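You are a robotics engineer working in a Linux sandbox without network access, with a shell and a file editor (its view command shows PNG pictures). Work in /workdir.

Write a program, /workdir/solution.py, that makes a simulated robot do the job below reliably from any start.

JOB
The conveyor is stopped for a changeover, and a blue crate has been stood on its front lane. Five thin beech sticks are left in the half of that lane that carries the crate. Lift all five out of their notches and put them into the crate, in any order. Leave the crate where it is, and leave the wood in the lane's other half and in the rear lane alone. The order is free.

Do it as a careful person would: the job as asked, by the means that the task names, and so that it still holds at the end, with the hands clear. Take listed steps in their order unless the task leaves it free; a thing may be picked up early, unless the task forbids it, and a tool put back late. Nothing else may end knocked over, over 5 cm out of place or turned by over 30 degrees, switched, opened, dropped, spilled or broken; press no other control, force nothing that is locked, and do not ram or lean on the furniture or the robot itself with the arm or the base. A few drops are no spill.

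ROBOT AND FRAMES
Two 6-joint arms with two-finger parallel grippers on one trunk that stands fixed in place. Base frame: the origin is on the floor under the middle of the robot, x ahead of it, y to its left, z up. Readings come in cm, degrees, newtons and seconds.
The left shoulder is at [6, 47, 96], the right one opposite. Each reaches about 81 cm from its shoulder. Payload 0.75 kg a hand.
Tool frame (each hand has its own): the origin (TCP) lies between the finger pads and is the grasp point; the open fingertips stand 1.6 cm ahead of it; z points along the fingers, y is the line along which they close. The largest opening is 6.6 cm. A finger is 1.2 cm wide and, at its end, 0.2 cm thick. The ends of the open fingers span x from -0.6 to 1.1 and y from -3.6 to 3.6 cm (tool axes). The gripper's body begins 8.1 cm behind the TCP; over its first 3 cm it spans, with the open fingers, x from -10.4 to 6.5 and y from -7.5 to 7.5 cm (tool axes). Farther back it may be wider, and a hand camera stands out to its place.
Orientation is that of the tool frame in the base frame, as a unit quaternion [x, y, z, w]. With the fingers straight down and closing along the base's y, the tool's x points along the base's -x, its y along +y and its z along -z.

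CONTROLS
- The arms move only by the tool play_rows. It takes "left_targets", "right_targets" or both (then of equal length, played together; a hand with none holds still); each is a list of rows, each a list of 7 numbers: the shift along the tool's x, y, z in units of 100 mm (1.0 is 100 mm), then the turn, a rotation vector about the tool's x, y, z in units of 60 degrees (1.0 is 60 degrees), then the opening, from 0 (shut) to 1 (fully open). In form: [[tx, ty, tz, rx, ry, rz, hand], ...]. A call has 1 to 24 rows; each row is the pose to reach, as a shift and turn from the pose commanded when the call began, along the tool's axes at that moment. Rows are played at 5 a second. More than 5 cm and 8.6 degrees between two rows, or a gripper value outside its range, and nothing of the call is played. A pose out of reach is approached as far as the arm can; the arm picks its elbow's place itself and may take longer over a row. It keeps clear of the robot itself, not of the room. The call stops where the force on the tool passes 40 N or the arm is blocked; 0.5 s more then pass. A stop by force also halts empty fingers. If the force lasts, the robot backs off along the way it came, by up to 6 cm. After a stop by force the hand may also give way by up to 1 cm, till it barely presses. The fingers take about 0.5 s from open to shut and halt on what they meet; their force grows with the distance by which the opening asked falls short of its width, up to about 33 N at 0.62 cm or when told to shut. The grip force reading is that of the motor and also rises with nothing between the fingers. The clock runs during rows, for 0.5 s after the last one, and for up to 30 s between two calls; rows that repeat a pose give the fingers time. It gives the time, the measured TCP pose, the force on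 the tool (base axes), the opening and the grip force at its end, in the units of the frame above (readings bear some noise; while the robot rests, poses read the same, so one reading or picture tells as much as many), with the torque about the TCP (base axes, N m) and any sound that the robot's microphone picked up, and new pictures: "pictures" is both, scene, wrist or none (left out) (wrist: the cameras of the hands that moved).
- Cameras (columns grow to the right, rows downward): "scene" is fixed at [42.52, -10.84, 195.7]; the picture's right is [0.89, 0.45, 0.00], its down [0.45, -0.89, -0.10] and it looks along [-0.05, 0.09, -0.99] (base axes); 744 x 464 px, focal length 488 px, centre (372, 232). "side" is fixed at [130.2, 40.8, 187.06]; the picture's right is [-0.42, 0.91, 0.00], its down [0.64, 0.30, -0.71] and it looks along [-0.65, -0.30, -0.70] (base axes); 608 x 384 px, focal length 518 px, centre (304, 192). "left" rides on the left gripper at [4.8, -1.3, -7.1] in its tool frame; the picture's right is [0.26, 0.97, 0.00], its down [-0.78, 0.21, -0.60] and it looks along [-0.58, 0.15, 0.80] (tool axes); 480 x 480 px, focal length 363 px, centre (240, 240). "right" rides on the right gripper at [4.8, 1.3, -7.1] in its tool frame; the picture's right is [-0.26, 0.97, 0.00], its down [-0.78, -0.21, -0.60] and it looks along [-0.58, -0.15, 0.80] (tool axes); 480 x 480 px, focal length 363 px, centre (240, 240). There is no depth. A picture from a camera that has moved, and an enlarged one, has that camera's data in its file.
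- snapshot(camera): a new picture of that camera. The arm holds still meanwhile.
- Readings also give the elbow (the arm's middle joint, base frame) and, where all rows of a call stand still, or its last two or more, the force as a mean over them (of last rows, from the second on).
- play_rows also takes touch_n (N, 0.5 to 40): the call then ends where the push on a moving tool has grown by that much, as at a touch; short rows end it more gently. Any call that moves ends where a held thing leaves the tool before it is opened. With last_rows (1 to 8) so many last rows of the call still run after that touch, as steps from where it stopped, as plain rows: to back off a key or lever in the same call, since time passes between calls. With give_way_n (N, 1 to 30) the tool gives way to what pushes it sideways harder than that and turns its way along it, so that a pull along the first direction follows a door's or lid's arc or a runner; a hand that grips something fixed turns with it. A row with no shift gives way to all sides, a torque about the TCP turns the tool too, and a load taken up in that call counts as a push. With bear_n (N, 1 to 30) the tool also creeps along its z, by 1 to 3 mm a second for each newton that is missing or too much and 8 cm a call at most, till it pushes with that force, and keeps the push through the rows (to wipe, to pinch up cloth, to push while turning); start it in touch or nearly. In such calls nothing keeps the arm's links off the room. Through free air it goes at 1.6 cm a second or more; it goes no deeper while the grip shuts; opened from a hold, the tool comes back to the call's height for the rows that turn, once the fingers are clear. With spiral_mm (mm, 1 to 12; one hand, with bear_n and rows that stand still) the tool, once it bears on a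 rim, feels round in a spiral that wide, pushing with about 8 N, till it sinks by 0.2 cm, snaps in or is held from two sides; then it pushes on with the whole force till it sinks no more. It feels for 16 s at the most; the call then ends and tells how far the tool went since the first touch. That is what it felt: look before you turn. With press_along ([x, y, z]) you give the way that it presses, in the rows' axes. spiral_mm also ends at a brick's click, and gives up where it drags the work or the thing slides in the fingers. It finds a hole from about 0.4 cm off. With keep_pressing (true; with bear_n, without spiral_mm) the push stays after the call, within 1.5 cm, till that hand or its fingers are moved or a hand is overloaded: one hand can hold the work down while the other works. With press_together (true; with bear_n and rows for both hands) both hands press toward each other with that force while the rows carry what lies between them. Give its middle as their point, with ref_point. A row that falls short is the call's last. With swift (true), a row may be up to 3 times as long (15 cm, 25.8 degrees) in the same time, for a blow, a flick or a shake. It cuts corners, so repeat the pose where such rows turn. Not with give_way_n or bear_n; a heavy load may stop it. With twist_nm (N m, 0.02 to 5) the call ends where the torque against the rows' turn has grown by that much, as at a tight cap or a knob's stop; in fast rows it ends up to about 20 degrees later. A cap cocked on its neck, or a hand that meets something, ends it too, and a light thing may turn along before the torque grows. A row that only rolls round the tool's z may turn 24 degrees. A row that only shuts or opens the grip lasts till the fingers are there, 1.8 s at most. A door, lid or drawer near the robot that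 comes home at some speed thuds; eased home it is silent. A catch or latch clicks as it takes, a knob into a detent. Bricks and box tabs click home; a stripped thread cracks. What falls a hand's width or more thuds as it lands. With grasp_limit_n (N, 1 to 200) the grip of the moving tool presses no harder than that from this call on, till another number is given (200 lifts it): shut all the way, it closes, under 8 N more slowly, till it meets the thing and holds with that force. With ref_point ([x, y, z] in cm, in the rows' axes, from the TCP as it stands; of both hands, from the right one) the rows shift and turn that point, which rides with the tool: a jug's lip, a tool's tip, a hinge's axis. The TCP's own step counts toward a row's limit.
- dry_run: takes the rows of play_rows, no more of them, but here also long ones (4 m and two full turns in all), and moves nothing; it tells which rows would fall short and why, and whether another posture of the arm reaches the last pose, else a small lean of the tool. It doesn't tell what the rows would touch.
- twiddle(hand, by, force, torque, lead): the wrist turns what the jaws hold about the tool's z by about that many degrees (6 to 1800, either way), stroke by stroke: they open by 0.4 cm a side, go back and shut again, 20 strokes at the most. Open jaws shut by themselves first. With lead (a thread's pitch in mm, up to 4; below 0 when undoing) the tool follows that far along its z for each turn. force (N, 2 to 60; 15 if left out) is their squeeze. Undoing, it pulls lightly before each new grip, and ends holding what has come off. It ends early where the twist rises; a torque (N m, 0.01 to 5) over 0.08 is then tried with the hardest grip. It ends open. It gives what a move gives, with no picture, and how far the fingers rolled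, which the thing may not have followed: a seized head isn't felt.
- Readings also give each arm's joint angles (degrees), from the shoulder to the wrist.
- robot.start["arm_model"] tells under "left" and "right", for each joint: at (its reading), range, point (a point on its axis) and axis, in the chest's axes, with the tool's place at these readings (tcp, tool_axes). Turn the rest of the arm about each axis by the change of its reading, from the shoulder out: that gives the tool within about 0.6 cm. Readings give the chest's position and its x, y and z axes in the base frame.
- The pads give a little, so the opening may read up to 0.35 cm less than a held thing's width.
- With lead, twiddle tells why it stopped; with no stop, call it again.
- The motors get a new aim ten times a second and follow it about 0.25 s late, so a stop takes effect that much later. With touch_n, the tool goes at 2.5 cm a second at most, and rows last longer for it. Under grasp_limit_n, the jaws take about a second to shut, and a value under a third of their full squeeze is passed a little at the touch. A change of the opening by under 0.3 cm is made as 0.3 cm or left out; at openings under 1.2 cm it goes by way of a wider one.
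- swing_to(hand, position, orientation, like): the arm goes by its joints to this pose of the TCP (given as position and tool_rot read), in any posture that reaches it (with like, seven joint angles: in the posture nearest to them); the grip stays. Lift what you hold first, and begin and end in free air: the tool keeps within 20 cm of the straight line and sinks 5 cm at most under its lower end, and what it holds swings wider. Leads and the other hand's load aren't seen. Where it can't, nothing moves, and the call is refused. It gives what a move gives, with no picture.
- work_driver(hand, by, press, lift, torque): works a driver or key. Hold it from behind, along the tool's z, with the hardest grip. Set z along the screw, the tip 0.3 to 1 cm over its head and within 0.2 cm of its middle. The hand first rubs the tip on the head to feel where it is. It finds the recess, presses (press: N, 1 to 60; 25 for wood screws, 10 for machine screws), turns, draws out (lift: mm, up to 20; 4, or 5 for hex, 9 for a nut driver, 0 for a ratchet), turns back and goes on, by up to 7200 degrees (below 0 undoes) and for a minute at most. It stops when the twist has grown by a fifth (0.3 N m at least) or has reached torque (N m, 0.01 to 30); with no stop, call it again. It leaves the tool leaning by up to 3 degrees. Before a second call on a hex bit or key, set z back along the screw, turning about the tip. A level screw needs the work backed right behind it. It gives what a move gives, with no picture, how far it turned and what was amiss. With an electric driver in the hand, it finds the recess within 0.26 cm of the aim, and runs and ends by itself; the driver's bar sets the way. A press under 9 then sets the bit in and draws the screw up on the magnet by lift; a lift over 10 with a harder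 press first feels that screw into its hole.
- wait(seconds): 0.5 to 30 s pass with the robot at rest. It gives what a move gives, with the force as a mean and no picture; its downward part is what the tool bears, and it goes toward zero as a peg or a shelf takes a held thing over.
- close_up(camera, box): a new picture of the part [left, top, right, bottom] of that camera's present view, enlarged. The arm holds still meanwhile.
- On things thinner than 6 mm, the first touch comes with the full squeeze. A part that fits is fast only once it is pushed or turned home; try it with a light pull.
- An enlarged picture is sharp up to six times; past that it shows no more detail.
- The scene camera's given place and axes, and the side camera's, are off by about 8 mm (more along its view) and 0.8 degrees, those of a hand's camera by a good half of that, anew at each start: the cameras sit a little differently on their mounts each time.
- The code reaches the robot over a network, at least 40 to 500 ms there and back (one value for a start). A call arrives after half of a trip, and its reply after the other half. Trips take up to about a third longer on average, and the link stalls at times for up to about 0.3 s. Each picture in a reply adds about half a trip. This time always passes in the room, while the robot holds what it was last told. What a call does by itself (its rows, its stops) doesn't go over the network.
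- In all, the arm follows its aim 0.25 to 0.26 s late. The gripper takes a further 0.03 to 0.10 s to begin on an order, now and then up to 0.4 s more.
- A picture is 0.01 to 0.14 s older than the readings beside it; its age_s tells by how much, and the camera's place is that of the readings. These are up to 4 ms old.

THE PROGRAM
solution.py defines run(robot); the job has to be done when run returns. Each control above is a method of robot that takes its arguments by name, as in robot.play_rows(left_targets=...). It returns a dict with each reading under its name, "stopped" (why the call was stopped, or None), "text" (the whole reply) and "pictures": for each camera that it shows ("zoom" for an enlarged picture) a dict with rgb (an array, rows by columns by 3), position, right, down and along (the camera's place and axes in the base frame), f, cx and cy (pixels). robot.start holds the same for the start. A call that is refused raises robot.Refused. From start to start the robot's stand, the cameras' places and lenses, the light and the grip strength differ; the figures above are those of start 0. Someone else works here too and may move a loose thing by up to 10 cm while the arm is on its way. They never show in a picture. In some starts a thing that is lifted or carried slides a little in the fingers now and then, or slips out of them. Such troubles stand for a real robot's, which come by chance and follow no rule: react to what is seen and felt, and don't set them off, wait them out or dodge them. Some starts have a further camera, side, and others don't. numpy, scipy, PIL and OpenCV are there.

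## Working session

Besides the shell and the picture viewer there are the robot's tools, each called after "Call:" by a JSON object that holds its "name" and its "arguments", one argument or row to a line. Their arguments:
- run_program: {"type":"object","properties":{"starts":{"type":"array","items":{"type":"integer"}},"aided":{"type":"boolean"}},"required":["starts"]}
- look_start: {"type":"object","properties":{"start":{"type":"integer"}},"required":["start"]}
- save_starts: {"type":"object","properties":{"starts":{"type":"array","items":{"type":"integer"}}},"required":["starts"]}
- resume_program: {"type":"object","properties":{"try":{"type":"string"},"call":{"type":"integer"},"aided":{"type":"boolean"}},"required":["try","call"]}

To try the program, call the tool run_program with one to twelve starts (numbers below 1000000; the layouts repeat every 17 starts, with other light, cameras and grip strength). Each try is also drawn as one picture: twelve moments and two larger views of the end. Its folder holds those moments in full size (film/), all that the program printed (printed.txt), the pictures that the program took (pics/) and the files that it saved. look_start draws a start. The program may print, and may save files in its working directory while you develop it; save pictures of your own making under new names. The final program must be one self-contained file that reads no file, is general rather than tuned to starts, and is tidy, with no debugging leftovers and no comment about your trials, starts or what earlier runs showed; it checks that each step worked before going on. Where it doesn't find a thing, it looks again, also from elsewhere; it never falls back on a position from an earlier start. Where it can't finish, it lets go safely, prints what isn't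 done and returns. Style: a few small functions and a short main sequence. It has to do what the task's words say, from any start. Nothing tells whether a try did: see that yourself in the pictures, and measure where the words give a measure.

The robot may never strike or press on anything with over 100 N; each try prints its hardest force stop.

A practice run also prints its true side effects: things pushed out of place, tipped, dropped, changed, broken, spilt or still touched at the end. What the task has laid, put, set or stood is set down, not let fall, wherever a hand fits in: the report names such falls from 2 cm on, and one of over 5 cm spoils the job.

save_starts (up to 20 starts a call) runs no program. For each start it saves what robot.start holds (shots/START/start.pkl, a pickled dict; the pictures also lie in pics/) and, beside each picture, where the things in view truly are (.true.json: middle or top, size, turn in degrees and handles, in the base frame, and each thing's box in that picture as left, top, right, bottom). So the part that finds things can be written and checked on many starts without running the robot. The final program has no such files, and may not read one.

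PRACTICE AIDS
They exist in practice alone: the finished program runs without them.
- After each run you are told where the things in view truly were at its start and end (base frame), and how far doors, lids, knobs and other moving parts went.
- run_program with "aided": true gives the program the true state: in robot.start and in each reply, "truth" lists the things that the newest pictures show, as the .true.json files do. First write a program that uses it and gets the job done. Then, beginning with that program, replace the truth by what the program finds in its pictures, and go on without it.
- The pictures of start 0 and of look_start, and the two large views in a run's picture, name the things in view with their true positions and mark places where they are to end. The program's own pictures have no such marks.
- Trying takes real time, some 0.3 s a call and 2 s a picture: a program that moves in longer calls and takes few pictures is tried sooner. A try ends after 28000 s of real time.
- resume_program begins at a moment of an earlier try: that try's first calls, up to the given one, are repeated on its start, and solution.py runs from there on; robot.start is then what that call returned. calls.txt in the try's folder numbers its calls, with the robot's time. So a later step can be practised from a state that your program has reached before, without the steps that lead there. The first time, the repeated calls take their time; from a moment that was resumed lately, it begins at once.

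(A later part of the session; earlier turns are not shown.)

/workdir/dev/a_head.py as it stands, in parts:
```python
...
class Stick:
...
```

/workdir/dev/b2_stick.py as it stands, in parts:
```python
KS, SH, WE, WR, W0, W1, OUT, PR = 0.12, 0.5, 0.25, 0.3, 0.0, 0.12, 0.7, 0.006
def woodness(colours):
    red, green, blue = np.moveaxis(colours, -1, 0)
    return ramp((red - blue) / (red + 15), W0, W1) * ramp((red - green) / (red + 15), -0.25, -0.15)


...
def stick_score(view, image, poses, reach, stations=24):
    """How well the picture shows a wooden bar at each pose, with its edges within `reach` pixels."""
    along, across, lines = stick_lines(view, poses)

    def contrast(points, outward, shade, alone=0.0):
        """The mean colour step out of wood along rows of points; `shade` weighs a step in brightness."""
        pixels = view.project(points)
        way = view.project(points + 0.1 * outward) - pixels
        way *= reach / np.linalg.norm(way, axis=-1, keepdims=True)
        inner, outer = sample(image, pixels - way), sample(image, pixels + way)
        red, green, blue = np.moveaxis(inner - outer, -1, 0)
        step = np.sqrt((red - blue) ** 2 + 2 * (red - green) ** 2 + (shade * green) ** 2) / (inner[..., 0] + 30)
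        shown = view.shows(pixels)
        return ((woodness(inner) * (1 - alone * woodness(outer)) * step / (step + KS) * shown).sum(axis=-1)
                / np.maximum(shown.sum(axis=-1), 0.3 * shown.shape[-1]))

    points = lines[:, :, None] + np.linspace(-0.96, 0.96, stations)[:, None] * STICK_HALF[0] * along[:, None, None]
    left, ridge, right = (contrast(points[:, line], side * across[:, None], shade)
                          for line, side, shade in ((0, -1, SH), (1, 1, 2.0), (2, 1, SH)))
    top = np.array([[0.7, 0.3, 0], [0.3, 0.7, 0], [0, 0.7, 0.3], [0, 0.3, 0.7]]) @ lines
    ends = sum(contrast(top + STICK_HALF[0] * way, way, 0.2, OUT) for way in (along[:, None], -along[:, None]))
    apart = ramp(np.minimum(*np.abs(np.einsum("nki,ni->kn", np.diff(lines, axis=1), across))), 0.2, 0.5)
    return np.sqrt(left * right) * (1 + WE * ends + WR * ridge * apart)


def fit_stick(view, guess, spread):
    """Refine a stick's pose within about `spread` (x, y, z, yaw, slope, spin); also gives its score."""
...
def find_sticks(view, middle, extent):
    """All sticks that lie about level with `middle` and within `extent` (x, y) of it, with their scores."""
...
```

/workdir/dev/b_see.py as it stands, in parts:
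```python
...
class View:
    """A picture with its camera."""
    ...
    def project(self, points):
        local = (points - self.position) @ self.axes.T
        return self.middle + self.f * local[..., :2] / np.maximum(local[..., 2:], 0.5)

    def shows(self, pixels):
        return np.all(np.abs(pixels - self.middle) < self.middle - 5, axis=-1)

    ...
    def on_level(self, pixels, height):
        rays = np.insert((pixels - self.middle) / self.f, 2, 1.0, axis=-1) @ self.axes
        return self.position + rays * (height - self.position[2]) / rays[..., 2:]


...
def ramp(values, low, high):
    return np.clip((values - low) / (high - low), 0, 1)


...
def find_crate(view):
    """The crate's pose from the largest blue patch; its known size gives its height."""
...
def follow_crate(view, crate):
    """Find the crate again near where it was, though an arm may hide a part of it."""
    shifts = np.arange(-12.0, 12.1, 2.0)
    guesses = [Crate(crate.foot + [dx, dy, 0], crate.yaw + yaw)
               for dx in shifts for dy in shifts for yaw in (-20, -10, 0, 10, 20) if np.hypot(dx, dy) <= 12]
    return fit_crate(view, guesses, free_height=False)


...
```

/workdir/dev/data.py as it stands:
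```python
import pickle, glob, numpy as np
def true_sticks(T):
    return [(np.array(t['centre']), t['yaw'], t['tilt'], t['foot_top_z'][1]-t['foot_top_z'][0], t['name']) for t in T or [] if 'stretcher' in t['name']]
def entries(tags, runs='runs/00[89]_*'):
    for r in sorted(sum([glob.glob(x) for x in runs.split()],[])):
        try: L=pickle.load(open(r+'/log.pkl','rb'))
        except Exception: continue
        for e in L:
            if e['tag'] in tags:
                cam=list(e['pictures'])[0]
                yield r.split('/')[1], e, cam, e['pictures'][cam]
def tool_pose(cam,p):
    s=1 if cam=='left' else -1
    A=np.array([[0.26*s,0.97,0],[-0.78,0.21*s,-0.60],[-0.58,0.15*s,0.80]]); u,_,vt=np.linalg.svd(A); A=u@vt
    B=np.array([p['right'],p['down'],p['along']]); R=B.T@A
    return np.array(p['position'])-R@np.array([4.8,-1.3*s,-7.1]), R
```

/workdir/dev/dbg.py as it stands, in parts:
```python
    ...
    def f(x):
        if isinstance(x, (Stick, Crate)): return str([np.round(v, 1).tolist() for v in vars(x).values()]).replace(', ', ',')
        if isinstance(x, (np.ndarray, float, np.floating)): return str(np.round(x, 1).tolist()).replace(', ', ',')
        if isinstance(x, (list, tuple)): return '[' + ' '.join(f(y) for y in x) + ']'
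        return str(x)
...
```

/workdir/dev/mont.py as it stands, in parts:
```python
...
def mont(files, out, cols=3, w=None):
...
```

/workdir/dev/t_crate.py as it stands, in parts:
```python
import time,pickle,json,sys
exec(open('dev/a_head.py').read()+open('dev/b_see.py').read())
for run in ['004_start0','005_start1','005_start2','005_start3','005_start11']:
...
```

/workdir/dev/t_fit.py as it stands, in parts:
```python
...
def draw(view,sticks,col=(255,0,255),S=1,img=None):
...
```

```bash
cd /workdir; cat > dev/t_held.py <<'E'
import sys,time,json,os; sys.path.insert(0,'dev')
from t_fit import *
ims=[]; seen=None; last=None
for r,e,cam,p in entries(['scene','over','sceneover'],*sys.argv[1:2]):
    v=View(p)
    if e['tag']=='scene':
        if r!=last: seen=find_crate(v); last=r
        continue
    if e['tag']=='over': tcp,R=tool_pose(cam,p); side=cam; continue
    c=follow_crate(v,seen); g=np.array([t for t in e['truth'] if t['name']=='good crate'][0]['top'])-[0,0,1.2]
    T=min(true_sticks(e['truth']),key=lambda t:np.linalg.norm(t[0]-tcp))
    v=View(p,g-c.foot)
    lean=np.degrees(np.arctan2(-R[1,2],-R[2,2]))
    s,sc=fit_stick(v,Stick(tcp+R@[0,0,-0.7],0,0,90-lean),np.array([1.5,1,0.7,3,6,8]))
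    print(r[5:],side[0],np.round(s.centre-T[0],1),'yaw %.0f/%.0f slope %.0f/%.0f sc %.2f'%(s.yaw,T[1],s.slope,np.degrees((T[3]-3.5)/28),sc),'crate',np.round(c.foot-g,1))
    im=draw(v,[s],S=2); u=(v.project(tcp)*2).astype(int); ims.append(im[max(u[1]-240,0):u[1]+240,max(u[0]-240,0):u[0]+240])
mont(ims[::3][:12],'v/a.png',4)
E
(python3 dev/t_find.py look > /tmp/o1 & python3 dev/t_held.py > /tmp/o2; wait); cat /tmp/o1 | cut -c1-170 | head -22; cat /tmp/o2
```

```text
tart11#6 0.97/0.91 0.94/0.81 [FP 0.45/0.77 41,20 y2] [FP 0.45/0.21 57,39 y-42] [FP 0.42/0.16 57,49 y-41] MISS [20.0, -34.0, -41.0] 1.4s
tart11#37 0.97/0.87 0.94/0.85 [FP 0.43/0.19 59,38 y-43] [FP 0.42/0.19 57,32 y-41] MISS [-5.0, -34.0, -41.0] 1.1s
tart11#75 1.02/0.93 [FP 0.42/0.21 59,30 y-44] MISS [-2.0, -6.0, -34.0, -41.0] 0.6s
tart11#107 1.11/1.05 1.11/1.06 MISS [-6.0, -1.0, -8.0] 0.7s
tart11#140 1.11/1.03 MISS [-6.0, -1.0, -8.0, 6.0] 0.5s
tart3#6 0.79/0.74 0.77/0.88 0.54/0.56 [FP 0.47/0.18 52,45 y-39] [FP 0.43/0.21 43,45 y-31] MISS [-29.0, -36.0] 1.3s
tart3#41 0.82/0.78 0.75/0.86 [FP 0.46/0.19 56,37 y-26] [FP 0.40/0.22 45,37 y-30] MISS [-3.0, -29.0, -36.0] 1.1s
tart3#76 0.85/0.93 [FP 0.50/0.22 49,33 y-44] MISS [-4.0, -8.0, -29.0, -36.0] 0.7s
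tart3#91 0.78/0.82 [FP 0.45/0.18 51,31 y-43] MISS [-4.0, -8.0, -29.0, -36.0] 0.7s
tart3#126 1.05/1.05 1.00/1.03 MISS [0.0, -4.0, -8.0] 0.8s
tart3#157 0.98/0.99 MISS [0.0, -4.0, -8.0, 8.0] 0.4s
tart3#172 0.88/0.84 MISS [0.0, -4.0, -8.0, 8.0] 0.4s
tart7#6 0.76/0.82 0.75/0.93 [FP 0.46/0.22 43,19 y41] [FP 0.43/0.17 45,39 y-36] [FP 0.41/0.21 53,40 y-46] MISS [20.0, -34.0, -41.0] 1.3s
tart7#41 0.75/0.90 0.73/0.86 [FP 0.40/0.18 45,43 y-45] [FP 0.40/0.18 45,33 y-40] MISS [-9.0, -34.0, -41.0] 1.2s
tart7#76 0.80/1.00 [FP 0.44/0.22 55,27 y-40] MISS [-12.0, -7.0, -34.0, -41.0] 0.6s
tart7#112 0.87/1.01 0.79/1.05 MISS [-7.0, -13.0, -9.0] 0.6s
tart7#147 0.79/0.97 MISS [-7.0, -13.0, -9.0, 2.0] 0.4s
tart13#6 0.82/0.80 0.79/0.92 0.62/0.67 [FP 0.51/0.24 53,43 y-43] [FP 0.44/0.23 45,43 y41] MISS [-29.0, -36.0] 1.3s
tart13#51 0.90/1.05 0.80/0.86 [FP 0.52/0.21 54,36 y-44] [FP 0.44/0.23 46,37 y42] MISS [-3.0, -29.0, -36.0] 1.1s
tart13#95 0.84/0.99 [FP 0.47/0.25 57,30 y-32] [FP 0.43/0.23 45,30 y43] MISS [0.0, -8.0, -29.0, -36.0] 0.9s
tart13#140 0.88/0.98 0.85/0.95 MISS [4.0, -4.0, -8.0] 0.6s
tart13#185 0.83/0.95 MISS [9.0, -5.0, -8.0, 2.0] 0.4s
tart11 l [-0.2 -0.1  0. ] yaw 3/1 slope -1/5 sc 1.05 crate [-1.4  0.5 -0.3]
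tart11 l [ 0.  -0.2  0.1] yaw 3/0 slope 2/2 sc 1.01 crate [-1.4  0.5 -0.3]
tart11 l [ 0.  -0.3  0.5] yaw 1/0 slope 0/3 sc 1.03 crate [-1.4  0.5 -0.3]
tart11 r [-0.1 -0.1 -0.1] yaw -6/-9 slope 1/6 sc 0.98 crate [-1.4  0.6 -0.3]
tart11 r [-0.1 -0.2  0.1] yaw -1/-3 slope 1/3 sc 0.83 crate [-1.4  0.6 -0.3]
tart3 l [ 0.4  0.1 -0.5] yaw -0/0 slope -4/3 sc 0.51 crate [-0.8 -0.5 -1.8]
tart3 l [ 0.5 -0.  -0.4] yaw -1/0 slope -5/3 sc 0.42 crate [-0.8 -0.5 -1.8]
tart3 l [0.6 0.  0.5] yaw -1/-1 slope -9/1 sc 0.28 crate [-0.8 -0.5 -1.8]
tart3 r [ 0.6  0.1 -0.6] yaw -3/-2 slope -3/2 sc 0.87 crate [-0.8 -0.6 -1.8]
tart3 r [-0.3  1.8  0.6] yaw -2/-2 slope -4/8 sc 0.42 crate [-0.7 -0.5 -1.8]
tart7 l [-0.2  0.7 -0.7] yaw 2/2 slope -1/2 sc 0.91 crate [-0.8 -2.4 -0.2]
tart7 l [-0.1  0.8 -1.2] yaw 1/1 slope -1/2 sc 0.89 crate [-0.9 -2.3 -0.2]
tart7 l [ 0.2  0.6 -0.8] yaw 4/3 slope -10/12 sc 0.85 crate [-0.9 -2.3 -0.2]
tart7 r [-0.1  0.5 -0.7] yaw 2/0 slope 3/2 sc 0.30 crate [-0.8 -2.2 -0.2]
tart7 r [-0.2 -1.7 -0.2] yaw 2/0 slope -1/1 sc 0.35 crate [-0.9 -2.3 -0.2]
tart13 l [-0.   0.4  0.2] yaw -3/0 slope 5/2 sc 0.38 crate [ 0.3 -1.6 -0.4]
tart13 l [0.1 0.5 0.4] yaw -1/0 slope 2/1 sc 0.28 crate [ 0.3 -1.7 -0.4]
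tart13 l [-0.   0.4  0.2] yaw -1/-1 slope -2/1 sc 0.55 crate [ 0.3 -1.7 -0.4]
tart13 r [-0.2  0.2  0. ] yaw -4/-3 slope -5/6 sc 0.85 crate [ 0.3 -1.6 -0.4]
tart13 r [0.4 0.5 0.5] yaw -5/-1 slope 6/2 sc 0.74 crate [ 0.3 -1.7 -0.4]
tart28 l [-0.4  0.  -0.8] yaw -0/0 slope -3/2 sc 0.93 crate [0.8 0.8 0.8]
tart28 l [-0.2  0.1 -0.9] yaw 1/0 slope -4/5 sc 0.82 crate [0.8 0.8 0.8]
tart28 l [-0.1  0.2 -0.9] yaw 2/2 slope -7/9 sc 0.86 crate [0.8 0.7 0.8]
tart28 r [-0.1  0.1 -0.7] yaw -3/-3 slope -2/4 sc 0.89 crate [0.8 0.8 0.8]
tart28 r [-0.2  0.  -0.3] yaw -1/0 slope -4/2 sc 0.67 crate [0.8 0.7 0.8]
tart6 l [ 0.1  0.2 -0.4] yaw 1/1 slope -3/2 sc 0.92 crate [ 0.1 -0.3  0.4]
tart6 l [ 0.1  0.2 -0.8] yaw 1/1 slope -3/2 sc 0.83 crate [ 0.1 -0.3  0.4]
tart6 l [ 0.1 -0.  -0.4] yaw 1/1 slope -4/2 sc 0.84 crate [ 0.  -0.1  0.4]
tart6 r [ 0.2  0.  -0.3] yaw -1/-2 slope -0/2 sc 0.56 crate [ 0.1 -0.2  0.4]
tart6 r [ 0.4 -0.8  0.5] yaw -0/-1 slope 1/1 sc 0.24 crate [ 0.2 -0.1  0.4]
```

```bash
cd /workdir; cat > dev/t_shift.py <<'E'
import sys,time,json,os; sys.path.insert(0,'dev')
from t_fit import *
import t_fit
exec(os.environ.get('SET',''),vars(t_fit))
A=[];B=[];C=[]
for i in range(17):
    S=pickle.load(open(f'shots/{i}/start.pkl','rb')); p=S['pictures']['scene']; T=json.load(open(f'shots/{i}/pics/000_scene.true.json'))['things']
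    v=View(p); c=find_crate(v); g=np.array([t for t in T if t['name']=='good crate'][0]['top'])-[0,0,1.2]
    TS=true_sticks(T); t=max(TS,key=lambda t:t[0][1])
    F=[f for f in find_sticks(v,c.foot+[0,33,-1],(15,17)) if f[1]>0.6]
    s=min(F,key=lambda f:np.linalg.norm(f[0].centre-t[0]))[0]
    a=c.foot+t[0]-s.centre-g
    b=c.foot+t[0]-v.on_level(v.project(s.centre),c.foot[2]-1.3)-g
    A.append(a);B.append(b);C.append(c.foot-g); print(i,np.round(c.foot-g,1),np.round(a,1),np.round(b,1),round(c.yaw,1))
for X in (C,A,B): print(np.mean(X,0).round(2),np.std(X,0).round(2),np.abs(X).max(0).round(1))
E
python3 dev/t_shift.py
```

```text
0 [ 0.5 -0.8  0.6] [ 0.4  0.7 -0.4] [ 0.3  0.5 -0. ] 0.4
1 [ 2.2  0.8 -0.4] [-0.3  0.4 -0.5] [-0.2  0.2  0. ] -0.6
2 [-1.5 -1.1 -3.5] [-0.7 -0.8 -3.2] [-0.8 -0.8  0. ] -0.7
3 [-0.8 -0.5 -1.7] [-0.3 -0.1  1.5] [-0.3  0.4  0. ] -0.3
4 [ 1.8 -0.1 -0.5] [ 0.1  0.2 -0.2] [0.1 0.1 0. ] -0.2
5 [ 1.7 -1.5  0.3] [-0.5  0.2 -0. ] [-0.4  0.2  0. ] -0.1
6 [ 0.3  0.1 -1. ] [ 0.8 -0.  -0.2] [ 0.8 -0.2 -0. ] 0.5
7 [-0.9 -2.4 -0.1] [0.6 0.5 0.6] [0.6 0.8 0. ] -0.1
8 [ 1.4 -0.3  2.2] [ 0.7 -0.1  2.6] [0.8 0.8 0. ] -0.5
9 [ 0.7  1.1 -0.8] [ 0.3 -0.  -0.2] [ 0.3 -0.1  0. ] 0.3
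10 [ 0.2  0.2 -0.3] [ 0.9  0.  -0.5] [ 0.9 -0.1  0. ] 0.9
11 [-1.4  0.5 -0.3] [ 0.8  0.1 -0.8] [ 0.8 -0.4  0. ] 0.8
12 [ 1.5 -0.6  0.3] [-0.   0.3 -0.6] [-0. -0.  0.] 0.2
13 [ 0.3 -1.7 -0.4] [-0.2 -0.2 -1.1] [-0.1 -0.2  0. ] -1.0
14 [ 1.4 -0.7 -0.4] [ 0.2  0.3 -0.1] [ 0.2  0.2 -0. ] 0.1
15 [ 0.3 -0.  -1.8] [ 1.  -0.4 -1.2] [ 0.8 -0.4  0. ] -0.7
16 [ 1.1 -2.  -1.2] [ 0.2  0.9 -0.9] [0.2 0.7 0. ] 0.2
[ 0.52 -0.53 -0.53] [1.09 0.95 1.17] [2.2 2.4 3.5]
[ 0.24  0.12 -0.31] [0.49 0.37 1.16] [1.  0.9 3.2]
[0.24 0.11 0.  ] [0.5  0.43 0.  ] [0.9 0.8 0. ]
```

```bash
cd /workdir; python3 - <<'E'
s=open('dev/b2_stick.py').read()
a=s.index("        shown = view.shows"); b=s.index("    points = lines")
s=s[:a]+"        return np.mean(woodness(inner) * (1 - alone * woodness(outer)) * step / (step + KS) * view.shows(pixels), axis=-1)\n\n"+s[b:]
open('dev/b2_stick.py','w').write(s)
s=open('dev/b_see.py').read()
s=s.replace("        return np.all(np.abs(pixels - self.middle) < self.middle - 5, axis=-1)","        return ramp((self.middle - np.abs(pixels - self.middle)).min(axis=-1), 2, 30)")
open('dev/b_see.py','w').write(s)
E
(python3 dev/t_fit.py > /tmp/o1 & python3 dev/t_find.py look > /tmp/o2; wait); cat /tmp/o1;  cut -c1-100 /tmp/o2 | sed 's/MISS.*//' | head -32
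```

```text
('look', 'left') mean [-0.03 -0.37 -0.02  0.64 -0.76 -1.04  0.91] sd [0.86 0.85 0.94 1.25 2.22 2.49 0.05] min 0.81
('hover9', 'left') mean [ 1.09  0.18 -0.1   0.86  1.48 -0.96  0.6 ] sd [0.63 0.45 0.4  1.32 1.53 1.13 0.03] min 0.54
('hover4', 'left') mean [ 2.28  0.23 -0.06  0.7   2.56 -0.88  0.66] sd [0.7  0.44 0.35 1.4  1.35 1.41 0.04] min 0.54
('look', 'right') mean [-0.37  0.98 -0.03 -0.04 -0.61  0.31  1.01] sd [0.63 0.51 0.46 1.05 1.31 1.95 0.04] min 0.95
('hover9', 'right') mean [ 0.47  0.12 -0.21 -0.78  1.51  0.51  0.61] sd [0.67 0.33 0.57 0.96 1.5  1.14 0.03] min 0.55
('hover4', 'right') mean [ 1.87 -0.02 -0.2  -1.39  2.3  -0.2   0.69] sd [0.62 0.37 0.54 1.17 1.4  1.09 0.05] min 0.61
tart11#6 0.97/0.91 0.94/0.81 [FP 0.45/0.21 57,39 y-42] 
tart11#37 0.97/0.87 0.94/0.85 [FP 0.43/0.19 59,38 y-43] [FP 0.42/0.19 57,32 y-41] 
tart11#75 1.02/0.93 [FP 0.42/0.21 59,30 y-44] 
tart11#107 1.11/1.05 1.11/1.06 
tart11#140 1.11/1.03 
tart3#6 0.79/0.74 0.77/0.88 0.52/0.54 [FP 0.47/0.18 52,45 y-39] [FP 0.43/0.21 43,45 y-31] 
tart3#41 0.82/0.78 0.75/0.86 [FP 0.46/0.19 56,37 y-26] [FP 0.40/0.22 45,37 y-30] 
tart3#76 0.85/0.93 [FP 0.50/0.22 49,33 y-44] 
tart3#91 0.78/0.82 [FP 0.45/0.18 51,31 y-43] 
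tart3#126 1.05/1.05 1.00/1.03 
tart3#157 0.98/0.99 
tart3#172 0.88/0.84 
tart7#6 0.76/0.81 0.75/0.93 [FP 0.42/0.16 46,39 y-35] [FP 0.41/0.21 53,40 y-46] 
tart7#41 0.75/0.90 0.73/0.85 
tart7#76 0.80/1.00 [FP 0.44/0.22 55,27 y-40] 
tart7#112 0.87/1.01 0.79/1.05 
tart7#147 0.79/0.97 
tart13#6 0.82/0.80 0.79/0.92 0.60/0.64 [FP 0.51/0.24 53,43 y-43] 
tart13#51 0.90/1.05 0.80/0.86 [FP 0.52/0.21 54,36 y-44] 
tart13#95 0.84/0.99 [FP 0.47/0.25 57,30 y-32] [FP 0.41/0.21 56,37 y43] 
tart13#140 0.88/0.98 0.85/0.95 
tart13#185 0.83/0.95 
tart28#6 0.85/0.92 0.84/0.83 [FP 0.41/0.21 57,38 y40] 
tart28#44 0.83/1.02 0.83/0.81 
tart28#89 0.94/0.94 
tart28#135 1.11/1.07 1.08/1.08 
tart28#173 1.06/1.05 
tart6#6 0.91/0.95 0.85/0.80 [FP 0.41/0.21 48,43 y-45] 
tart6#51 0.84/0.88 0.67/0.80 [FP 0.45/0.21 46,39 y42] 
tart6#96 0.91/0.96 [FP 0.44/0.21 47,33 y38] 
tart6#142 1.00/1.01 0.92/1.01 
tart6#187 1.10/0.96 
```

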